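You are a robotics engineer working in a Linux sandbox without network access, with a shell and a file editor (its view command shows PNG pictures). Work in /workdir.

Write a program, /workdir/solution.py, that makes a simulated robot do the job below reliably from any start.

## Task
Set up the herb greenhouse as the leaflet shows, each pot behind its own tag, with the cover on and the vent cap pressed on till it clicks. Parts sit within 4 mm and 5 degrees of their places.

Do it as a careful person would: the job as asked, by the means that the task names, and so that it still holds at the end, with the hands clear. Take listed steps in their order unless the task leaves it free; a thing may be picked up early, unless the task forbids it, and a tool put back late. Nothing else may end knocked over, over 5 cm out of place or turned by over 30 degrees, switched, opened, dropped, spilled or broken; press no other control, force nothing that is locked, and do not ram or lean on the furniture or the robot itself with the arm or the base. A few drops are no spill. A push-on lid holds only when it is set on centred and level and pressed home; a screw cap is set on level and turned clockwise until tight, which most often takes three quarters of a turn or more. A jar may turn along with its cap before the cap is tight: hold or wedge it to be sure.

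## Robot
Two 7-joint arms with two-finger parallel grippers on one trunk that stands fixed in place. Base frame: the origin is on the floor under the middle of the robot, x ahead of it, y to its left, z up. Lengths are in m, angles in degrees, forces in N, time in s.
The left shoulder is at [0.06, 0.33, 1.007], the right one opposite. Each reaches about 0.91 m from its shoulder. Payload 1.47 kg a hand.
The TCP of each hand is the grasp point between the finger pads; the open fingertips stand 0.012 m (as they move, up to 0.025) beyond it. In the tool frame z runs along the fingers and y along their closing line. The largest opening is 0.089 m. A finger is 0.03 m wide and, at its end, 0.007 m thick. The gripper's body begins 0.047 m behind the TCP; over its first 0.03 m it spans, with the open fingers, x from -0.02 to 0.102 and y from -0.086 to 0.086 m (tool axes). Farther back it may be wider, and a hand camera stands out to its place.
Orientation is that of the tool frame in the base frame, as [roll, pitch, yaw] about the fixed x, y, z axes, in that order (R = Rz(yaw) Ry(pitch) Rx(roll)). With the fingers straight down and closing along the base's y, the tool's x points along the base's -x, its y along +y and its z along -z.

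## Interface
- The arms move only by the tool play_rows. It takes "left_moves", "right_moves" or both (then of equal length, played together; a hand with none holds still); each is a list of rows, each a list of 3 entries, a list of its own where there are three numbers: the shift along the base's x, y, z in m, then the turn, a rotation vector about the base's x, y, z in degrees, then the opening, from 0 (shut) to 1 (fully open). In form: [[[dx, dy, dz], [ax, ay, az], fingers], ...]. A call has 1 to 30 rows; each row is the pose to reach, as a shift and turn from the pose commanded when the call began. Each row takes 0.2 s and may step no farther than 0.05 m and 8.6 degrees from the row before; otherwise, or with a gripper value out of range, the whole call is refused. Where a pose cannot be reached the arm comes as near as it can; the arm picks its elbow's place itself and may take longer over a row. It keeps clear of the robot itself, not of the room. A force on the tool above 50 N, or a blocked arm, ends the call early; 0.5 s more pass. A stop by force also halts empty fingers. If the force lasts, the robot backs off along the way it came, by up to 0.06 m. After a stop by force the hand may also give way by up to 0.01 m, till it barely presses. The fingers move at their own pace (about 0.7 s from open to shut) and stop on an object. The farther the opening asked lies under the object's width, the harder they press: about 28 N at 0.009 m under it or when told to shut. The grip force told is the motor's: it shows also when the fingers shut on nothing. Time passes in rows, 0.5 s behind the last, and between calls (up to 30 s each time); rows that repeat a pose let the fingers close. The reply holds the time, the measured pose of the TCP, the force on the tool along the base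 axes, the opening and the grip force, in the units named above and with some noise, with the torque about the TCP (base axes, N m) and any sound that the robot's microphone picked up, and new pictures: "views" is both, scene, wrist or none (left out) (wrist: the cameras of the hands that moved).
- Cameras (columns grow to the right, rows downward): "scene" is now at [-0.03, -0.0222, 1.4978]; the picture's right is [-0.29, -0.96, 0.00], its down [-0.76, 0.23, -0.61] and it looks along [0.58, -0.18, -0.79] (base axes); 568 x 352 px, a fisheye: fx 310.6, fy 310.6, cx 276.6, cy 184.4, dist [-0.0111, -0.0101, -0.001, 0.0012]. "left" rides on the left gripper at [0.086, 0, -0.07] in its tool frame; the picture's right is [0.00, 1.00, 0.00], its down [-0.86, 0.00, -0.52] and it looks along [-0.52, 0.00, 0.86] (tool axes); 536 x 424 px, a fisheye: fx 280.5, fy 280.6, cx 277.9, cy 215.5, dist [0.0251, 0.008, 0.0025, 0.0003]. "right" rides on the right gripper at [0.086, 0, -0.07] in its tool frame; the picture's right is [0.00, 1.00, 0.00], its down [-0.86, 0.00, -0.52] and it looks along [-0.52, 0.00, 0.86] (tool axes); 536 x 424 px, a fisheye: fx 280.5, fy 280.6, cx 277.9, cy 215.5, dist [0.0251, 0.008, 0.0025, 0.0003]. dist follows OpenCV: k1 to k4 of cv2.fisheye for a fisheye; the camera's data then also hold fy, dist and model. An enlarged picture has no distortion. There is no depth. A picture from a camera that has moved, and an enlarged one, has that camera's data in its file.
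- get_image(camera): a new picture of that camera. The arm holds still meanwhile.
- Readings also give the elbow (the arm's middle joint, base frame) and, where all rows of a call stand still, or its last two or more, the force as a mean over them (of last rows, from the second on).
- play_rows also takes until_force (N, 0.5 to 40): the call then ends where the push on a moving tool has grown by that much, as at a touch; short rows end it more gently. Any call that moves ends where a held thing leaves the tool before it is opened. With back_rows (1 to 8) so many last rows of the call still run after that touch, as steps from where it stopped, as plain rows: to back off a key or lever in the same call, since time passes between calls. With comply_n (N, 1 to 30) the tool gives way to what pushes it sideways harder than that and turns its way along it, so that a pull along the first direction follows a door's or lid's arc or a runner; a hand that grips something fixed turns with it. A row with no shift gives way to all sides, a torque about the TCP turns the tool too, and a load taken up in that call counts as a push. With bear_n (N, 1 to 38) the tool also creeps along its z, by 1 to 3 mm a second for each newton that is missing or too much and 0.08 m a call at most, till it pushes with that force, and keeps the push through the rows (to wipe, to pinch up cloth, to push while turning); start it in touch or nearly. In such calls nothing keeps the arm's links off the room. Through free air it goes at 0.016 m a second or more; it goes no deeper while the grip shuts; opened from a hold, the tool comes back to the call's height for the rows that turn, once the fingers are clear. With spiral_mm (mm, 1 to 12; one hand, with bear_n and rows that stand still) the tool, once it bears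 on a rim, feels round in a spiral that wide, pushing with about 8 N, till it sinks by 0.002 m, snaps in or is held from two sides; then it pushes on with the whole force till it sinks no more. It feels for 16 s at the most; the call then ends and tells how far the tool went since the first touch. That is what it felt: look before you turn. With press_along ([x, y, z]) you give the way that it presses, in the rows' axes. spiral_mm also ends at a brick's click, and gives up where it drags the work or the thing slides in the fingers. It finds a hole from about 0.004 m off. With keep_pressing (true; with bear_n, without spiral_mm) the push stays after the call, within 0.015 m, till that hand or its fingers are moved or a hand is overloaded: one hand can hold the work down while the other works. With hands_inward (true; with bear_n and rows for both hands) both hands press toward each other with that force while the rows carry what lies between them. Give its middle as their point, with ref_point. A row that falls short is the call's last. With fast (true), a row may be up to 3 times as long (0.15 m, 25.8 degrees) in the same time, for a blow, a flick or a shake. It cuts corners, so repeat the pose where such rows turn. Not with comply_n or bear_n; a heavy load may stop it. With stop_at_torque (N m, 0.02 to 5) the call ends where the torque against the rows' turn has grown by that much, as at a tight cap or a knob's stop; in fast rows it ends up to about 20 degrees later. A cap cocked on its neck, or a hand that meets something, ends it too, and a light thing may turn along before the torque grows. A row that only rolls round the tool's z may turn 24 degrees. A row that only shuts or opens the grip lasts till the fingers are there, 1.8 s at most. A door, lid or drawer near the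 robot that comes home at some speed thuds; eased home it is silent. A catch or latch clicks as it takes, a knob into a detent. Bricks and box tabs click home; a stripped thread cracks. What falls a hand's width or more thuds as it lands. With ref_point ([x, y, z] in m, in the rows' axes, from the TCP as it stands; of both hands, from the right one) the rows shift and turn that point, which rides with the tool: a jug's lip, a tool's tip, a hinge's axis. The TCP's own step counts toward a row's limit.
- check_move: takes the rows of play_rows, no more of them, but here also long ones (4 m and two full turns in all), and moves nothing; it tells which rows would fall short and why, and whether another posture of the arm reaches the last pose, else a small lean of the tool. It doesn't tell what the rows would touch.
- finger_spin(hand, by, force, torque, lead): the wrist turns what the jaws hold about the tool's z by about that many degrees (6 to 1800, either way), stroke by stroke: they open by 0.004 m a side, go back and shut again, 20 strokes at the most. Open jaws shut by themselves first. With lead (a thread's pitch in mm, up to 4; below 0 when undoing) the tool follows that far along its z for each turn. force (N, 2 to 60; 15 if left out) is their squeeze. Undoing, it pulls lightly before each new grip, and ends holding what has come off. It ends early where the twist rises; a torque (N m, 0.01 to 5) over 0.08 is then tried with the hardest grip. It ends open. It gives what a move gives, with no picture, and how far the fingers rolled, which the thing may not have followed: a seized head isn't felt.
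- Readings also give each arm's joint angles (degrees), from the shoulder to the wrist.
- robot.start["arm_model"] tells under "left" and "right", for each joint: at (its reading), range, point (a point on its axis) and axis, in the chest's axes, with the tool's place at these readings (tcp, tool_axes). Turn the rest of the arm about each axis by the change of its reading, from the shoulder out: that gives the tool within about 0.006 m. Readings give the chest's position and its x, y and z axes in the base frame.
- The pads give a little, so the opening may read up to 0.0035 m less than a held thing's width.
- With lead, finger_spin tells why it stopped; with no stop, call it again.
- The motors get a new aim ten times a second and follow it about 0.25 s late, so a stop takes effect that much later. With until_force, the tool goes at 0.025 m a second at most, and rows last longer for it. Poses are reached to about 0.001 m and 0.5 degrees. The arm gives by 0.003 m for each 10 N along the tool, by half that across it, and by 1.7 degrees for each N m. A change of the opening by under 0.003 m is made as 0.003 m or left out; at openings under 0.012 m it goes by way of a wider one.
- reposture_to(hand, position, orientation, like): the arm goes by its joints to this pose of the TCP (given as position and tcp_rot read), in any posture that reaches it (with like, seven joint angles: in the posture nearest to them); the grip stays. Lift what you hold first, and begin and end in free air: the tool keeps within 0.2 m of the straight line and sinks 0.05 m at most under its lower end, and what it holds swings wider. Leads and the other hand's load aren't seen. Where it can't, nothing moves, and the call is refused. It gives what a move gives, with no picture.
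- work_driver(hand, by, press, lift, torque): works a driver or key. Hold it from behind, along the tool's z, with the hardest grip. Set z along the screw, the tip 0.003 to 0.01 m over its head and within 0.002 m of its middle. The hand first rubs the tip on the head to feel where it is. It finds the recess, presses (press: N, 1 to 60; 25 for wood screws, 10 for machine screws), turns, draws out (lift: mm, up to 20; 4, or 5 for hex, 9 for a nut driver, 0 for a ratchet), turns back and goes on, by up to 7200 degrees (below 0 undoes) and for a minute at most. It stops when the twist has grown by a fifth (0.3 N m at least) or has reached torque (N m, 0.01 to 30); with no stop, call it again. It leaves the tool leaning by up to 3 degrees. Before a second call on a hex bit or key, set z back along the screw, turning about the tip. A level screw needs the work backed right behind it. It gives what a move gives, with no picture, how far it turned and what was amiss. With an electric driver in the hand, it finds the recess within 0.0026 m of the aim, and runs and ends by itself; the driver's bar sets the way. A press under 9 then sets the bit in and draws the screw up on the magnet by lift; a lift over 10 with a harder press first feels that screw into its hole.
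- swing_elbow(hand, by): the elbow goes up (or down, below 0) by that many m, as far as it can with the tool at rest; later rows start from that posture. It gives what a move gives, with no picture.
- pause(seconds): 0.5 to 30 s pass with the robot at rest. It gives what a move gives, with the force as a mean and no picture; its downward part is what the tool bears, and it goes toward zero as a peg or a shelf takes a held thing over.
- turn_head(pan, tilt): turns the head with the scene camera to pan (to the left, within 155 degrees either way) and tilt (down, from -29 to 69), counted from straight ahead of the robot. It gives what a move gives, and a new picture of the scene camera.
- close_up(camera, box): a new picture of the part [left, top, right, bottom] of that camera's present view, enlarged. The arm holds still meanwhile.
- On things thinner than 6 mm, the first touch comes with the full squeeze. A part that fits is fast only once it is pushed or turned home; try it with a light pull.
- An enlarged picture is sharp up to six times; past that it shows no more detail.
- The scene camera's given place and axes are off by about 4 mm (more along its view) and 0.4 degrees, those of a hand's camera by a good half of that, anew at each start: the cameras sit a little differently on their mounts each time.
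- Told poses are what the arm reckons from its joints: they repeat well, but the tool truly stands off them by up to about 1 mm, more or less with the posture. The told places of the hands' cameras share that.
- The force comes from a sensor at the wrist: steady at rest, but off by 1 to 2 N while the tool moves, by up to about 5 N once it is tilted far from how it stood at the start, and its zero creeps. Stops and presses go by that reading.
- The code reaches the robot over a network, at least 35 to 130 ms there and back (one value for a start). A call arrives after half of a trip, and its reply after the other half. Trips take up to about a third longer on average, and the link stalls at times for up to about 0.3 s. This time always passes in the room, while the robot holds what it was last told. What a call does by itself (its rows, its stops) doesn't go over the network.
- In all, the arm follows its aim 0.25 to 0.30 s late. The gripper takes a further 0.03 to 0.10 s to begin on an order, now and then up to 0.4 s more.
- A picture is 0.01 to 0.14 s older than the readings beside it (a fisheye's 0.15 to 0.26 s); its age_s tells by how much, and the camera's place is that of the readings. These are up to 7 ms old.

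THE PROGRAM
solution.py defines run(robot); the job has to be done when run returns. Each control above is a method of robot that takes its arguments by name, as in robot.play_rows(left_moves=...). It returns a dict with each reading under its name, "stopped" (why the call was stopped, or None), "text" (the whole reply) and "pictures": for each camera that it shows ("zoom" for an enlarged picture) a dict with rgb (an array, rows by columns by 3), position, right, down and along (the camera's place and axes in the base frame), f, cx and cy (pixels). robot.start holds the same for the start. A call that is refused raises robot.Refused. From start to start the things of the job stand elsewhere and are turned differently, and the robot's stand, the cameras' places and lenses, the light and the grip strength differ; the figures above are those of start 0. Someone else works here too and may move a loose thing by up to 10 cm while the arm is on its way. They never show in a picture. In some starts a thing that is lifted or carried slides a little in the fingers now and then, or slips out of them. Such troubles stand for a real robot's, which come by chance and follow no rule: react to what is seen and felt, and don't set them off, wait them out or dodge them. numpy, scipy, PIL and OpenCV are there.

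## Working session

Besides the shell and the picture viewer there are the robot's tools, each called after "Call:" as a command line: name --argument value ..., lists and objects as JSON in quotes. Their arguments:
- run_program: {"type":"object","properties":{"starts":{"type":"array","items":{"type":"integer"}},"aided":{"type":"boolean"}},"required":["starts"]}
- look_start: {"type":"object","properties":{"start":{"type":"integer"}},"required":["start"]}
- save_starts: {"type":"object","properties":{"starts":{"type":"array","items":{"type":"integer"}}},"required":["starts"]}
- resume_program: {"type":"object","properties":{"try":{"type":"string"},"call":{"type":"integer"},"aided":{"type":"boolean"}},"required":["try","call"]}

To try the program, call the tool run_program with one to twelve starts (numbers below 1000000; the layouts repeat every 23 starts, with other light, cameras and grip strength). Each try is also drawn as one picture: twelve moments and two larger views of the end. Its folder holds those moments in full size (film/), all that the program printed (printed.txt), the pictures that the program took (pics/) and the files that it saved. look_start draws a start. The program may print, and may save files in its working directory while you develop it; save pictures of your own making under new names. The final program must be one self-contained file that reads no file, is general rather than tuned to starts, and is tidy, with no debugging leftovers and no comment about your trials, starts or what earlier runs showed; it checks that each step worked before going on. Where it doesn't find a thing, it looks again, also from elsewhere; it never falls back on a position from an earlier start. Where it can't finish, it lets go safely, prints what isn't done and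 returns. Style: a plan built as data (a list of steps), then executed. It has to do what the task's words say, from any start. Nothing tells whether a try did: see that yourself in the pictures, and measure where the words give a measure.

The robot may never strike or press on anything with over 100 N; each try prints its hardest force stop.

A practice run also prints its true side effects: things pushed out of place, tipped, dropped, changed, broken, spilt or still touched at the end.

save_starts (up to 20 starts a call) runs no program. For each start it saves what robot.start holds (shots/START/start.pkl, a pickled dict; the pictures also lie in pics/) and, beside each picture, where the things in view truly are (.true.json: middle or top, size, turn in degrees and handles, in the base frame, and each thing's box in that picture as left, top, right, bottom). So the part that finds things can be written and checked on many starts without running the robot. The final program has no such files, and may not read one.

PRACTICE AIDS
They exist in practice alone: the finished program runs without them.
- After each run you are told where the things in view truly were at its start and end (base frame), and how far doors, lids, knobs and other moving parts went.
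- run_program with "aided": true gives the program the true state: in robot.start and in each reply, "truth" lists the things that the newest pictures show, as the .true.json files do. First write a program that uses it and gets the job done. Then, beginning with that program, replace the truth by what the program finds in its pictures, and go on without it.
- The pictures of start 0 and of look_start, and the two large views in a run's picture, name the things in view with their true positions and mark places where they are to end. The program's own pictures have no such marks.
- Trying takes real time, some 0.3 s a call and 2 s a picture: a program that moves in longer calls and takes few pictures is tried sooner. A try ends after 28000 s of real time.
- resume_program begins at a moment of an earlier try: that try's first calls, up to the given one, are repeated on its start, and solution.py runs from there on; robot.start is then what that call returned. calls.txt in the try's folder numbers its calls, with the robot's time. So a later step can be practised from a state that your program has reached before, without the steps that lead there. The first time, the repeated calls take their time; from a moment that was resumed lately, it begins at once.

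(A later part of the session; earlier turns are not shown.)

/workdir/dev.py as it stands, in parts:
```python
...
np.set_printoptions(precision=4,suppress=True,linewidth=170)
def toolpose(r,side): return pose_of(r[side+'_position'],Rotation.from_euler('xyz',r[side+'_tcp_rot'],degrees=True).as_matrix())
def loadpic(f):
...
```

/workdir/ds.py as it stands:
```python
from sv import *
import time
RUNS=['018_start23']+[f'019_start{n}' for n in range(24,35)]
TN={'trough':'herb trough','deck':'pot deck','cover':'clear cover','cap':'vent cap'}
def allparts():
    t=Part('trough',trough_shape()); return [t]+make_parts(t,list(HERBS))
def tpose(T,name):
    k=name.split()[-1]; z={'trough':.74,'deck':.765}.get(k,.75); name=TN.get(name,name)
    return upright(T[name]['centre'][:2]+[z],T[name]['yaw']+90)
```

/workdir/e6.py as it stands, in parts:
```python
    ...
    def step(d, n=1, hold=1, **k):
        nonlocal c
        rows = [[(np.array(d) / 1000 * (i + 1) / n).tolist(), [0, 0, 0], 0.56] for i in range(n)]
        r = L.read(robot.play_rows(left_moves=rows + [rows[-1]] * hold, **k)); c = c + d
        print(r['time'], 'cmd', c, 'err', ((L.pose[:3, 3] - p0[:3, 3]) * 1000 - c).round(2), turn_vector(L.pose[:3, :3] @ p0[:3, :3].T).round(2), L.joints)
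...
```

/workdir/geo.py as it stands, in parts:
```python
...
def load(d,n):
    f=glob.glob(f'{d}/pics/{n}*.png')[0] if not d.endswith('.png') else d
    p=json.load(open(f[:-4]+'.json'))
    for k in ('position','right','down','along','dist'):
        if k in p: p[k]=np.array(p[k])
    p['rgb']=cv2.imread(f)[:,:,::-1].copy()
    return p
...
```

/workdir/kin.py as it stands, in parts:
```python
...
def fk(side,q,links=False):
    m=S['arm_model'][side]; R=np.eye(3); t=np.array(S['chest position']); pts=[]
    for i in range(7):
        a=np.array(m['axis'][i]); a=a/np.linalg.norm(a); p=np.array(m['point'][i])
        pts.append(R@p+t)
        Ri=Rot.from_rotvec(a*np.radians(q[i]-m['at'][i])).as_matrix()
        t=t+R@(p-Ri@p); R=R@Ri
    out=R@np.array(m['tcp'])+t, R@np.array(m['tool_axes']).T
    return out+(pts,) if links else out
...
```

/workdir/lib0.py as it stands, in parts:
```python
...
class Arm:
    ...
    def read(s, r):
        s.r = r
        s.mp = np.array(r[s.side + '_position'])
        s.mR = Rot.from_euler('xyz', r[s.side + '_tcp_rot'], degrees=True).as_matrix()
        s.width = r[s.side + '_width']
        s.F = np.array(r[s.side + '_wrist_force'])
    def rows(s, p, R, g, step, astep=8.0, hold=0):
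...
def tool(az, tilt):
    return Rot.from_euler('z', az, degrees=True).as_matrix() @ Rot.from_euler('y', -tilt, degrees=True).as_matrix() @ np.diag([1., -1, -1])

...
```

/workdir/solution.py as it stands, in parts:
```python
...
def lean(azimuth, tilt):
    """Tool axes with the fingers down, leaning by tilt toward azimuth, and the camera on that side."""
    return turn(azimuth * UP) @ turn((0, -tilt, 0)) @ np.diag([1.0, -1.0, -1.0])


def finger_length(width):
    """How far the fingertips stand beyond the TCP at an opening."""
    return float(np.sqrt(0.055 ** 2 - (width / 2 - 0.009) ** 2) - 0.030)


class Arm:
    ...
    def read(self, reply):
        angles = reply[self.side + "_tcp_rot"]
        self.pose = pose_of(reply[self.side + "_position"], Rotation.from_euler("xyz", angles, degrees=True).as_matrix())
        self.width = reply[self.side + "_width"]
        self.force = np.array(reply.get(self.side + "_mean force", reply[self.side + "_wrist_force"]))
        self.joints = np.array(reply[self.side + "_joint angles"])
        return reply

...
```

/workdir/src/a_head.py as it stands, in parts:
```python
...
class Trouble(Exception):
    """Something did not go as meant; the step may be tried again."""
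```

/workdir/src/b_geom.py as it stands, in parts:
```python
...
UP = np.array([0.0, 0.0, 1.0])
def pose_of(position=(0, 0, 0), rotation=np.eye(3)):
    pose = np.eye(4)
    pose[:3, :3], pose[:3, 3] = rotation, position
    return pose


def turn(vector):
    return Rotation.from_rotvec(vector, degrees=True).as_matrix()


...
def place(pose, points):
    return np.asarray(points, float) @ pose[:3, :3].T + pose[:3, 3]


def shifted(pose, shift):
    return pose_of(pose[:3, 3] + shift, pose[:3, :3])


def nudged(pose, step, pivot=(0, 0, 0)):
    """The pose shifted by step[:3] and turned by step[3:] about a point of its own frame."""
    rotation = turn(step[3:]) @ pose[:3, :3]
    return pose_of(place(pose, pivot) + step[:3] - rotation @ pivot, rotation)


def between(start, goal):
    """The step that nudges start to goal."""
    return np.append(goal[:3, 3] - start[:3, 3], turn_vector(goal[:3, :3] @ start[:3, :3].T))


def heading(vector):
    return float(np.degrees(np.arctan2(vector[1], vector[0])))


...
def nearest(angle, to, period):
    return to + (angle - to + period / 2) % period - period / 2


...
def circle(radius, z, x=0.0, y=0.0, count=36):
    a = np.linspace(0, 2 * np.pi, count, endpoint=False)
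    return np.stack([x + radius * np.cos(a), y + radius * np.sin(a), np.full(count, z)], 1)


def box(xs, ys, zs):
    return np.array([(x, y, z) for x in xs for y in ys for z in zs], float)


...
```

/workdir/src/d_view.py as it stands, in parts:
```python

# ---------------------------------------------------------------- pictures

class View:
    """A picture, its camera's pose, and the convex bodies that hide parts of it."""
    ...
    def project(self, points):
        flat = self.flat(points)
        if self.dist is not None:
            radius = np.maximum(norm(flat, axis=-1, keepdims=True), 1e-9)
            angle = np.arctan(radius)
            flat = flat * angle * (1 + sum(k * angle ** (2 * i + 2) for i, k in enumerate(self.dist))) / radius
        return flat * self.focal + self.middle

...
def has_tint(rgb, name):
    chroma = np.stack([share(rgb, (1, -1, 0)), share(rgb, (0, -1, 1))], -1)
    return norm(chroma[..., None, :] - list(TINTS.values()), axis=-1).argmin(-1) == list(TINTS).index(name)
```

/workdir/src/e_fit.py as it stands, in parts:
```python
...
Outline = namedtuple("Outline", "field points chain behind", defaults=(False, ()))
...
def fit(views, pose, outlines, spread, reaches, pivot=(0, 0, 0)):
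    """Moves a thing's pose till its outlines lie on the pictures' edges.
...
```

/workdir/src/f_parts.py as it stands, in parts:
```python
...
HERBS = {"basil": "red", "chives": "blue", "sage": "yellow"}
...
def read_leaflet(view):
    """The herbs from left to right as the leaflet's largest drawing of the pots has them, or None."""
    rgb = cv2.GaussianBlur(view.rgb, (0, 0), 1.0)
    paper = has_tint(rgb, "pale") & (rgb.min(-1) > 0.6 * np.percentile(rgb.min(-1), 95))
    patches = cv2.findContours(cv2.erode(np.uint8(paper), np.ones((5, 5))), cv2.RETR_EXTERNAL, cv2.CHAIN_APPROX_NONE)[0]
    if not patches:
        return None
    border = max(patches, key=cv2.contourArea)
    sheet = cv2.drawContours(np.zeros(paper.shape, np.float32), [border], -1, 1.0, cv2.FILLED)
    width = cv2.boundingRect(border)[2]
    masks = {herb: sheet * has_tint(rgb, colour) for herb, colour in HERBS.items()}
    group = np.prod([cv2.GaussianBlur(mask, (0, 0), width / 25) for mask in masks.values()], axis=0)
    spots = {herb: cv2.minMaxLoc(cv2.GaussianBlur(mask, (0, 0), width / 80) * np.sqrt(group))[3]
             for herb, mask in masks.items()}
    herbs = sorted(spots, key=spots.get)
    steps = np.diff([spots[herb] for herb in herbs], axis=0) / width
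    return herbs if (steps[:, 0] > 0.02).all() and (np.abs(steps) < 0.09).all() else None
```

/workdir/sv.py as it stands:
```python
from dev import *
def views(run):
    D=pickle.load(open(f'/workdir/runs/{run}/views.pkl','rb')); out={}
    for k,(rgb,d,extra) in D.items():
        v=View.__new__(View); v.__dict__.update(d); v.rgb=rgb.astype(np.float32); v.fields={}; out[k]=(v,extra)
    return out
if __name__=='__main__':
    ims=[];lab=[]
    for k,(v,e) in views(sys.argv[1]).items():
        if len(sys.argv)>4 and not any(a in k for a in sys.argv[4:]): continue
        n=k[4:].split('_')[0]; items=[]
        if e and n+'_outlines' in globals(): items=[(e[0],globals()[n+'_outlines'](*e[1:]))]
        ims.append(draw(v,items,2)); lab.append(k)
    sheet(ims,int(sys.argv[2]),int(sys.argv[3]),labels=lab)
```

View /workdir/tmp/m.png

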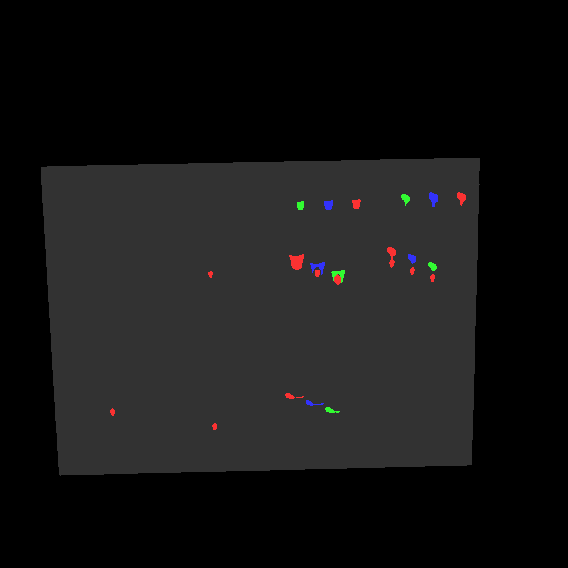

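```bash
cd /workdir; python3 - <<'E'
s=open('src/f_parts.py').read()
a=s.index('    masks = {herb')
s=s[:a]+'''    masks = [cv2.GaussianBlur(sheet * has_tint(rgb, colour), (0, 0), width / 100) for colour in HERBS.values()]
    group = cv2.minMaxLoc(np.prod([cv2.GaussianBlur(mask, (0, 0), width / 25) for mask in masks], axis=0))[3]
    near = cv2.circle(np.zeros_like(sheet), group, width // 10, 1.0, cv2.FILLED)
    spots = {herb: cv2.minMaxLoc(near * (1.5 * mask - 0.5 * sum(masks)))[3] for herb, mask in zip(HERBS, masks)}
    herbs = sorted(spots, key=spots.get)
    steps = np.diff([spots[herb] for herb in herbs], axis=0) / width
    return herbs if (steps[:, 0] > 0.02).all() and (np.abs(steps) < 0.09).all() else None
'''
open('src/f_parts.py','w').write(s)
E
cat > src/g_arm.py <<'E'


# ---------------------------------------------------------------- the arms

FULL_OPENING, FINGER_HALF_WIDTH = 0.0888, 0.015
UPPER_ARM, FOREARM, WRIST_OFFSET, HAND_LENGTH = 0.2977, 0.351, 0.076, 0.2468
ELBOW_UP = (0, 20, 0, 90, 0, 50, 0)
CAMERA_MOUNT = pose_of((0.0857, 0.0, -0.0703), turn((0, -31.15, 0)) @ turn((0, 0, 90)))
# The straight edges of an open finger as the hand's camera sees them, in the tool frame.
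FINGER_EDGES = np.array([
    [[12.0, -69.8, -45.4], [12.0, -62.1, -37.7]], [[15.0, -53.0, -29.0], [15.0, -52.9, -11.9]],
    [[15.0, -51.9, -2.4], [15.0, -51.9, 10.3]], [[15.0, -51.0, 10.25], [15.0, -47.2, 10.25]],
    [[9.4, -44.3, 10.2], [-10.5, -44.3, 10.15]], [[-14.2, -44.3, 7.5], [-14.2, -44.3, -22.6]]]) / 1000


def lean(azimuth, tilt):
    """Tool axes with the fingers down, leaning by tilt toward azimuth, and the camera on that side."""
    return turn(azimuth * UP) @ turn((0, -tilt, 0)) @ np.diag([1.0, -1.0, -1.0])


def azimuth_of(tool):
    return nearest(heading(tool[:3, 1]) + 90, 0, 360)


def finger_length(width):
    """How far the fingertips stand beyond the TCP at an opening."""
    return float(np.sqrt(0.055 ** 2 - (width / 2 - 0.009) ** 2) - 0.030)


def pinch(point, azimuth, tilt, width, inset):
    """The tool pose that has the fingertips' low corner at the height of point, inset short of it."""
    axes = lean(azimuth, tilt)
    corner = point - inset * turn(azimuth * UP)[:, 0]
    return pose_of(corner - axes @ (-FINGER_HALF_WIDTH, 0, finger_length(width)), axes)


def hand_boxes(width):
    """Lowest and highest corners of the boxes that hold the hand's half on the side of the tool's +y."""
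    half, tip, x = width / 2, finger_length(width), FINGER_HALF_WIDTH
    return np.array([[(-x, half, tip - 0.006), (x, half + 0.008, tip)],
                     [(-x, half, -0.05), (x, half + 0.011, tip - 0.006)],
                     [(-0.018, half, -0.06), (0.018, half + 0.03, tip - 0.034)],
                     [(-0.02, 0, -0.077), (0.102, 0.086, -0.047)],
                     [(-0.05, 0, -0.25), (0.11, 0.07, -0.077)]])


def hand_corners(width):
    return np.vstack([box((a[0], b[0]), (-b[1], b[1]), (a[2], b[2])) for a, b in hand_boxes(width)])


def hand_gap(tool, width, points):
    """How near the hand comes to any of the points while it goes down to a pose."""
    points = points[points[:, 2] > place(tool, hand_corners(width))[:, 2].min()]
    local = np.vstack([place(inv(tool), points - lift * UP) for lift in (0, 0.012, 0.025)])
    local[:, 1] = np.abs(local[:, 1])
    return min(norm(local - np.clip(local, low, high), axis=1).min(initial=1.0) for low, high in hand_boxes(width))


def close_up(robot, camera, wide, points):
    """A picture of the part of a wide view that holds the points, enlarged where that is possible."""
    pixels = wide.project(points)
    size = np.array(wide.rgb.shape[1::-1])
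    half = int(max(np.ptp(pixels, axis=0).max() / 2, 46))
    if half > 0.4 * size[1]:
        return robot.get_image(camera=camera)["pictures"][camera]
    middle = np.clip((pixels.min(0) + pixels.max(0)) / 2, half, size - half).astype(int)
    return robot.close_up(camera=camera, box=np.append(middle - half, middle + half).tolist())["pictures"]["zoom"]


class Arm:
    def __init__(self, robot, side):
        self.robot, self.side = robot, side
        self.shoulder = np.add(robot.start["chest position"], robot.start["arm_model"][side]["point"][1])
        self.home = pose_of((0.45, 1.6 * self.shoulder[1], 1.05), lean(0, 10))
        self.lens = View(robot.start["pictures"][side])
        self.mount, self.mount_support = CAMERA_MOUNT, 0.0
        self.load, self.held = None, None
        self.read(robot.start)
        self.aim, self.opening = self.pose, self.width

    def read(self, reply):
        axes = Rotation.from_euler("xyz", reply[self.side + "_tcp_rot"], degrees=True).as_matrix()
        self.pose = pose_of(reply[self.side + "_position"], axes)
        self.width = reply[self.side + "_width"]
        self.force = np.array(reply.get(self.side + "_mean force", reply[self.side + "_wrist_force"]))
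        if self.load:
            self.load.pose = self.pose @ self.held
        return reply

    def strain(self, tool):
        """How awkward a pose is for the arm: 0 if it is easy, over 1 if it can hardly be reached."""
        back = (self.shoulder - tool[:3, 3]) @ tool[:3, :3] + (0, 0, HAND_LENGTH)
        side = np.hypot(back[0], back[1]) - WRIST_OFFSET
        reach = np.hypot(side, back[2])
        elbow = np.arccos(np.clip((reach ** 2 + FOREARM ** 2 - UPPER_ARM ** 2) / (2 * reach * FOREARM), -1, 1))
        bend = np.degrees(np.arctan2(side, -back[2]) - elbow)
        excess = np.array([(reach - 0.6) / 0.04, (abs(heading(-back)) - 80) / 75, (38 - bend) / 22])
        return float((np.maximum(excess, 0) ** 2).sum())

    def send(self, steps, **options):
        fingers = float(np.clip(self.opening / FULL_OPENING, 0, 1))
        rows = [[step[:3].tolist(), step[3:].tolist(), fingers] for step in steps]
        return self.read(self.robot.play_rows(**{self.side + "_moves": rows}, **options))

    def play(self, poses, **options):
        """Plays one call's poses and tells whether it ended at a touch that was asked for."""
        stopped = self.send([between(self.aim, pose) for pose in poses], **options)["stopped"] or ""
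        miss = between(poses[-1], self.pose)
        arrived = not stopped and norm(miss[:3]) < 0.0015 and norm(miss[3:]) < 1
        self.aim = nudged(poses[-1], 0.3 * miss) if arrived else self.pose
        if self.load and ("left the tool" in stopped or self.width < self.load.hold.width / 3):
            name, self.load = self.load.name, None
            raise Trouble(f"the {name} slipped out of the fingers")
        if "as much as was asked" in stopped:
            return True
        if stopped or norm(miss[:3]) > 0.008 or norm(miss[3:]) > 4:
            raise Trouble(f"the {self.side} arm fell short of its aim ({stopped or 'out of reach'})")
        return False

    def move(self, *goals, step=0.045, settle=2, **options):
        """Goes through the goals on straight lines, easing into and out of each; True after a touch."""
        poses, start = [], self.aim
        for goal in goals:
            change = between(start, goal)
            count = int(1.5 * max(norm(change[:3]) / step, norm(change[3:]) / 8)) + 1
            poses += [nudged(start, change * t * t * (3 - 2 * t)) for t in np.arange(1, count + 1) / count]
            start = goal
        poses += [start] * settle
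        calls = np.array_split(poses, (len(poses) + 29) // 30)
        return any(self.play(call, **options) for call in calls)

    def rise(self, height):
        self.move(shifted(self.aim, height * UP), step=0.02)

    def grip(self, opening):
        self.opening = opening
        self.play([self.aim] * 2)

    def go_home(self):
        angles = Rotation.from_matrix(self.home[:3, :3]).as_euler("xyz", degrees=True)
        self.read(self.robot.reposture_to(hand=self.side, position=self.home[:3, 3].tolist(),
                                          orientation=angles.tolist(), like=list(ELBOW_UP)))
        self.aim = self.pose

    def look(self, points=None):
        """The hand camera's view, enlarged round the points if there are any."""
        self.lens.pose = self.pose @ self.mount
        if points is None:
            picture = self.robot.get_image(camera=self.side)["pictures"][self.side]
        else:
            picture = close_up(self.robot, self.side, self.lens, points)
        half, tip = self.width / 2, finger_length(self.width) - 0.0015
        bodies = [box((-0.03, 0.035), (-0.05, 0.05), (-0.08, -0.047))]
        for s in (1, -1):
            bodies.append(box((-FINGER_HALF_WIDTH, FINGER_HALF_WIDTH), (s * half, s * (half + 0.009)), (-0.05, tip)))
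            bodies.append(box((-0.018, 0.018), (s * (half + 0.006), s * (half + 0.03)), (-0.06, tip - 0.034)))
        return View(picture, self.pose @ self.mount, [place(self.pose, body) for body in bodies])

    def calibrate(self, view):
        """Finds how the camera sits on the hand from where a wide view has the open fingers."""
        bare = copy(view)
        bare.blockers = []
        edges = [Outline("dark", e, True) for edge in FINGER_EDGES for e in (edge, edge[::-1] * (1, -1, 1))]
        found = fit([bare], self.pose, edges, [0.004] * 3 + [0.2] * 3, (0.005, 0.002, 0.001, 0.0005))
        if found.support > self.mount_support:
            self.mount, self.mount_support = inv(found.pose) @ view.pose, found.support
            view.pose = self.pose @ self.mount
E
python3 - <<'E'
import pickle
S=pickle.load(open('/workdir/shots/0/start.pkl','rb')); print(S.keys(), S['pictures'].keys(), S['arm_model']['left']['point'][1], S['chest position'])
E
cat > t.py <<'E'
from ds import *
for r in RUNS: print(read_leaflet(views(r)['004_leaflet'][0]),end=' ')
E
python3 t.py; ls runs/008*; python3 - <<'E'
import sys; sys.path.insert(0,'/workdir')
from sv import *
import glob
for d in sorted(glob.glob('/workdir/runs/0[01][0-9]_start0')):
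    try: print(d[-10:],list(views(d.split('/')[-1])))
    except Exception as e: pass
E
```

```text
dict_keys(['stopped', 'text', 'time', 'left_position', 'left_tcp_rot', 'left_wrist_force', 'left_moment', 'left_width', 'left_grasp_force', 'left_joint angles', 'left_elbow', 'right_position', 'right_tcp_rot', 'right_wrist_force', 'right_moment', 'right_width', 'right_grasp_force', 'right_joint angles', 'right_elbow', 'chest position', 'chest axes', 'head pan, tilt', 'pictures', 'arm_model']) dict_keys(['scene', 'right', 'left']) [0.06, 0.33, 0.0] [-0.0001, -0.0001, 1.007]
['basil', 'chives', 'sage'] ['basil', 'chives', 'sage'] ['basil', 'chives', 'sage'] ['basil', 'chives', 'sage'] ['basil', 'chives', 'sage'] ['basil', 'chives', 'sage'] ['basil', 'chives', 'sage'] ['basil', 'chives', 'sage'] ['basil', 'chives', 'sage'] ['basil', 'chives', 'sage'] ['basil', 'chives', 'sage'] ['basil', 'chives', 'sage'] calls.txt
film
film.png
pics
printed.txt
solution.py
views.pkl
005_start0 ['000_trough', '001_deck', '002_deck_above', '003_deck_shut', '004_deck_held', '005_deck_over', '006_deck_in', '007_deck_in', '008_pot', '009_pot_held', '010_pot_over', '011_pot_in', '012_pot', '013_pot_held', '014_pot_over', '015_pot_in', '016_pot', '017_pot_held', '018_pot_over', '019_pot_in']
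006_start0 ['000_trough', '001_deck', '002_deck_above', '003_deck_shut', '004_deck_held', '005_deck_over', '006_deck_in', '007_deck_in', '008_pot', '009_pot_held', '010_pot_over', '011_pot_in', '012_pot', '013_pot_held', '014_pot_over', '015_pot_in', '016_pot', '017_pot_held', '018_pot_over', '019_pot_in']
007_start0 ['000_slot_in', '001_tag_w', '002_tag_z', '003_tag_w', '004_tag_z', '005_tag_w', '006_tag_z', '007_tag_w', '008_tag_z', '009_tag_z', '010_tag_z', '011_tag_w', '012_tag_z', '013_tag_w', '014_tag_z']
008_start0 ['000_flat_w', '001_flat_z', '002_flat_w', '003_flat_z', '004_flat_w', '005_flat_z']
009_start0 ['000_tag_z', '001_tag_z', '002_tag_z', '003_tag_z', '004_tag_z', '005_tag_z', '006_tag_z', '007_x', '008_x']
010_start0 []
011_start0 ['000_trough', '001_cover_w', '002_cover_z', '003_cover_w', '004_cover_z', '005_cover_w', '006_cover_z', '007_cover_w', '008_cover_z', '009_cover_w', '010_cover_z', '011_cover_w', '012_cover_w', '013_cover_w', '014_cover_w', '015_cover_w']
012_start0 ['000_cover_w', '001_cover_w', '002_cover_w', '003_cap', '004_cap_z', '005_cap', '006_cap_z', '007_neck', '008_neck_z']
013_start0 ['000_cover_w', '001_cover_w', '002_cover_w', '003_cap', '004_cap_z', '005_cap', '006_cap_z', '007_neck', '008_neck_z', '009_cap']
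014_start0 ['000_x', '001_x', '002_x', '003_x', '004_x']
015_start0 ['000_cap', '001_x', '002_x', '003_x']
016_start0 ['000_cap', '001_x', '002_x', '003_x']
```

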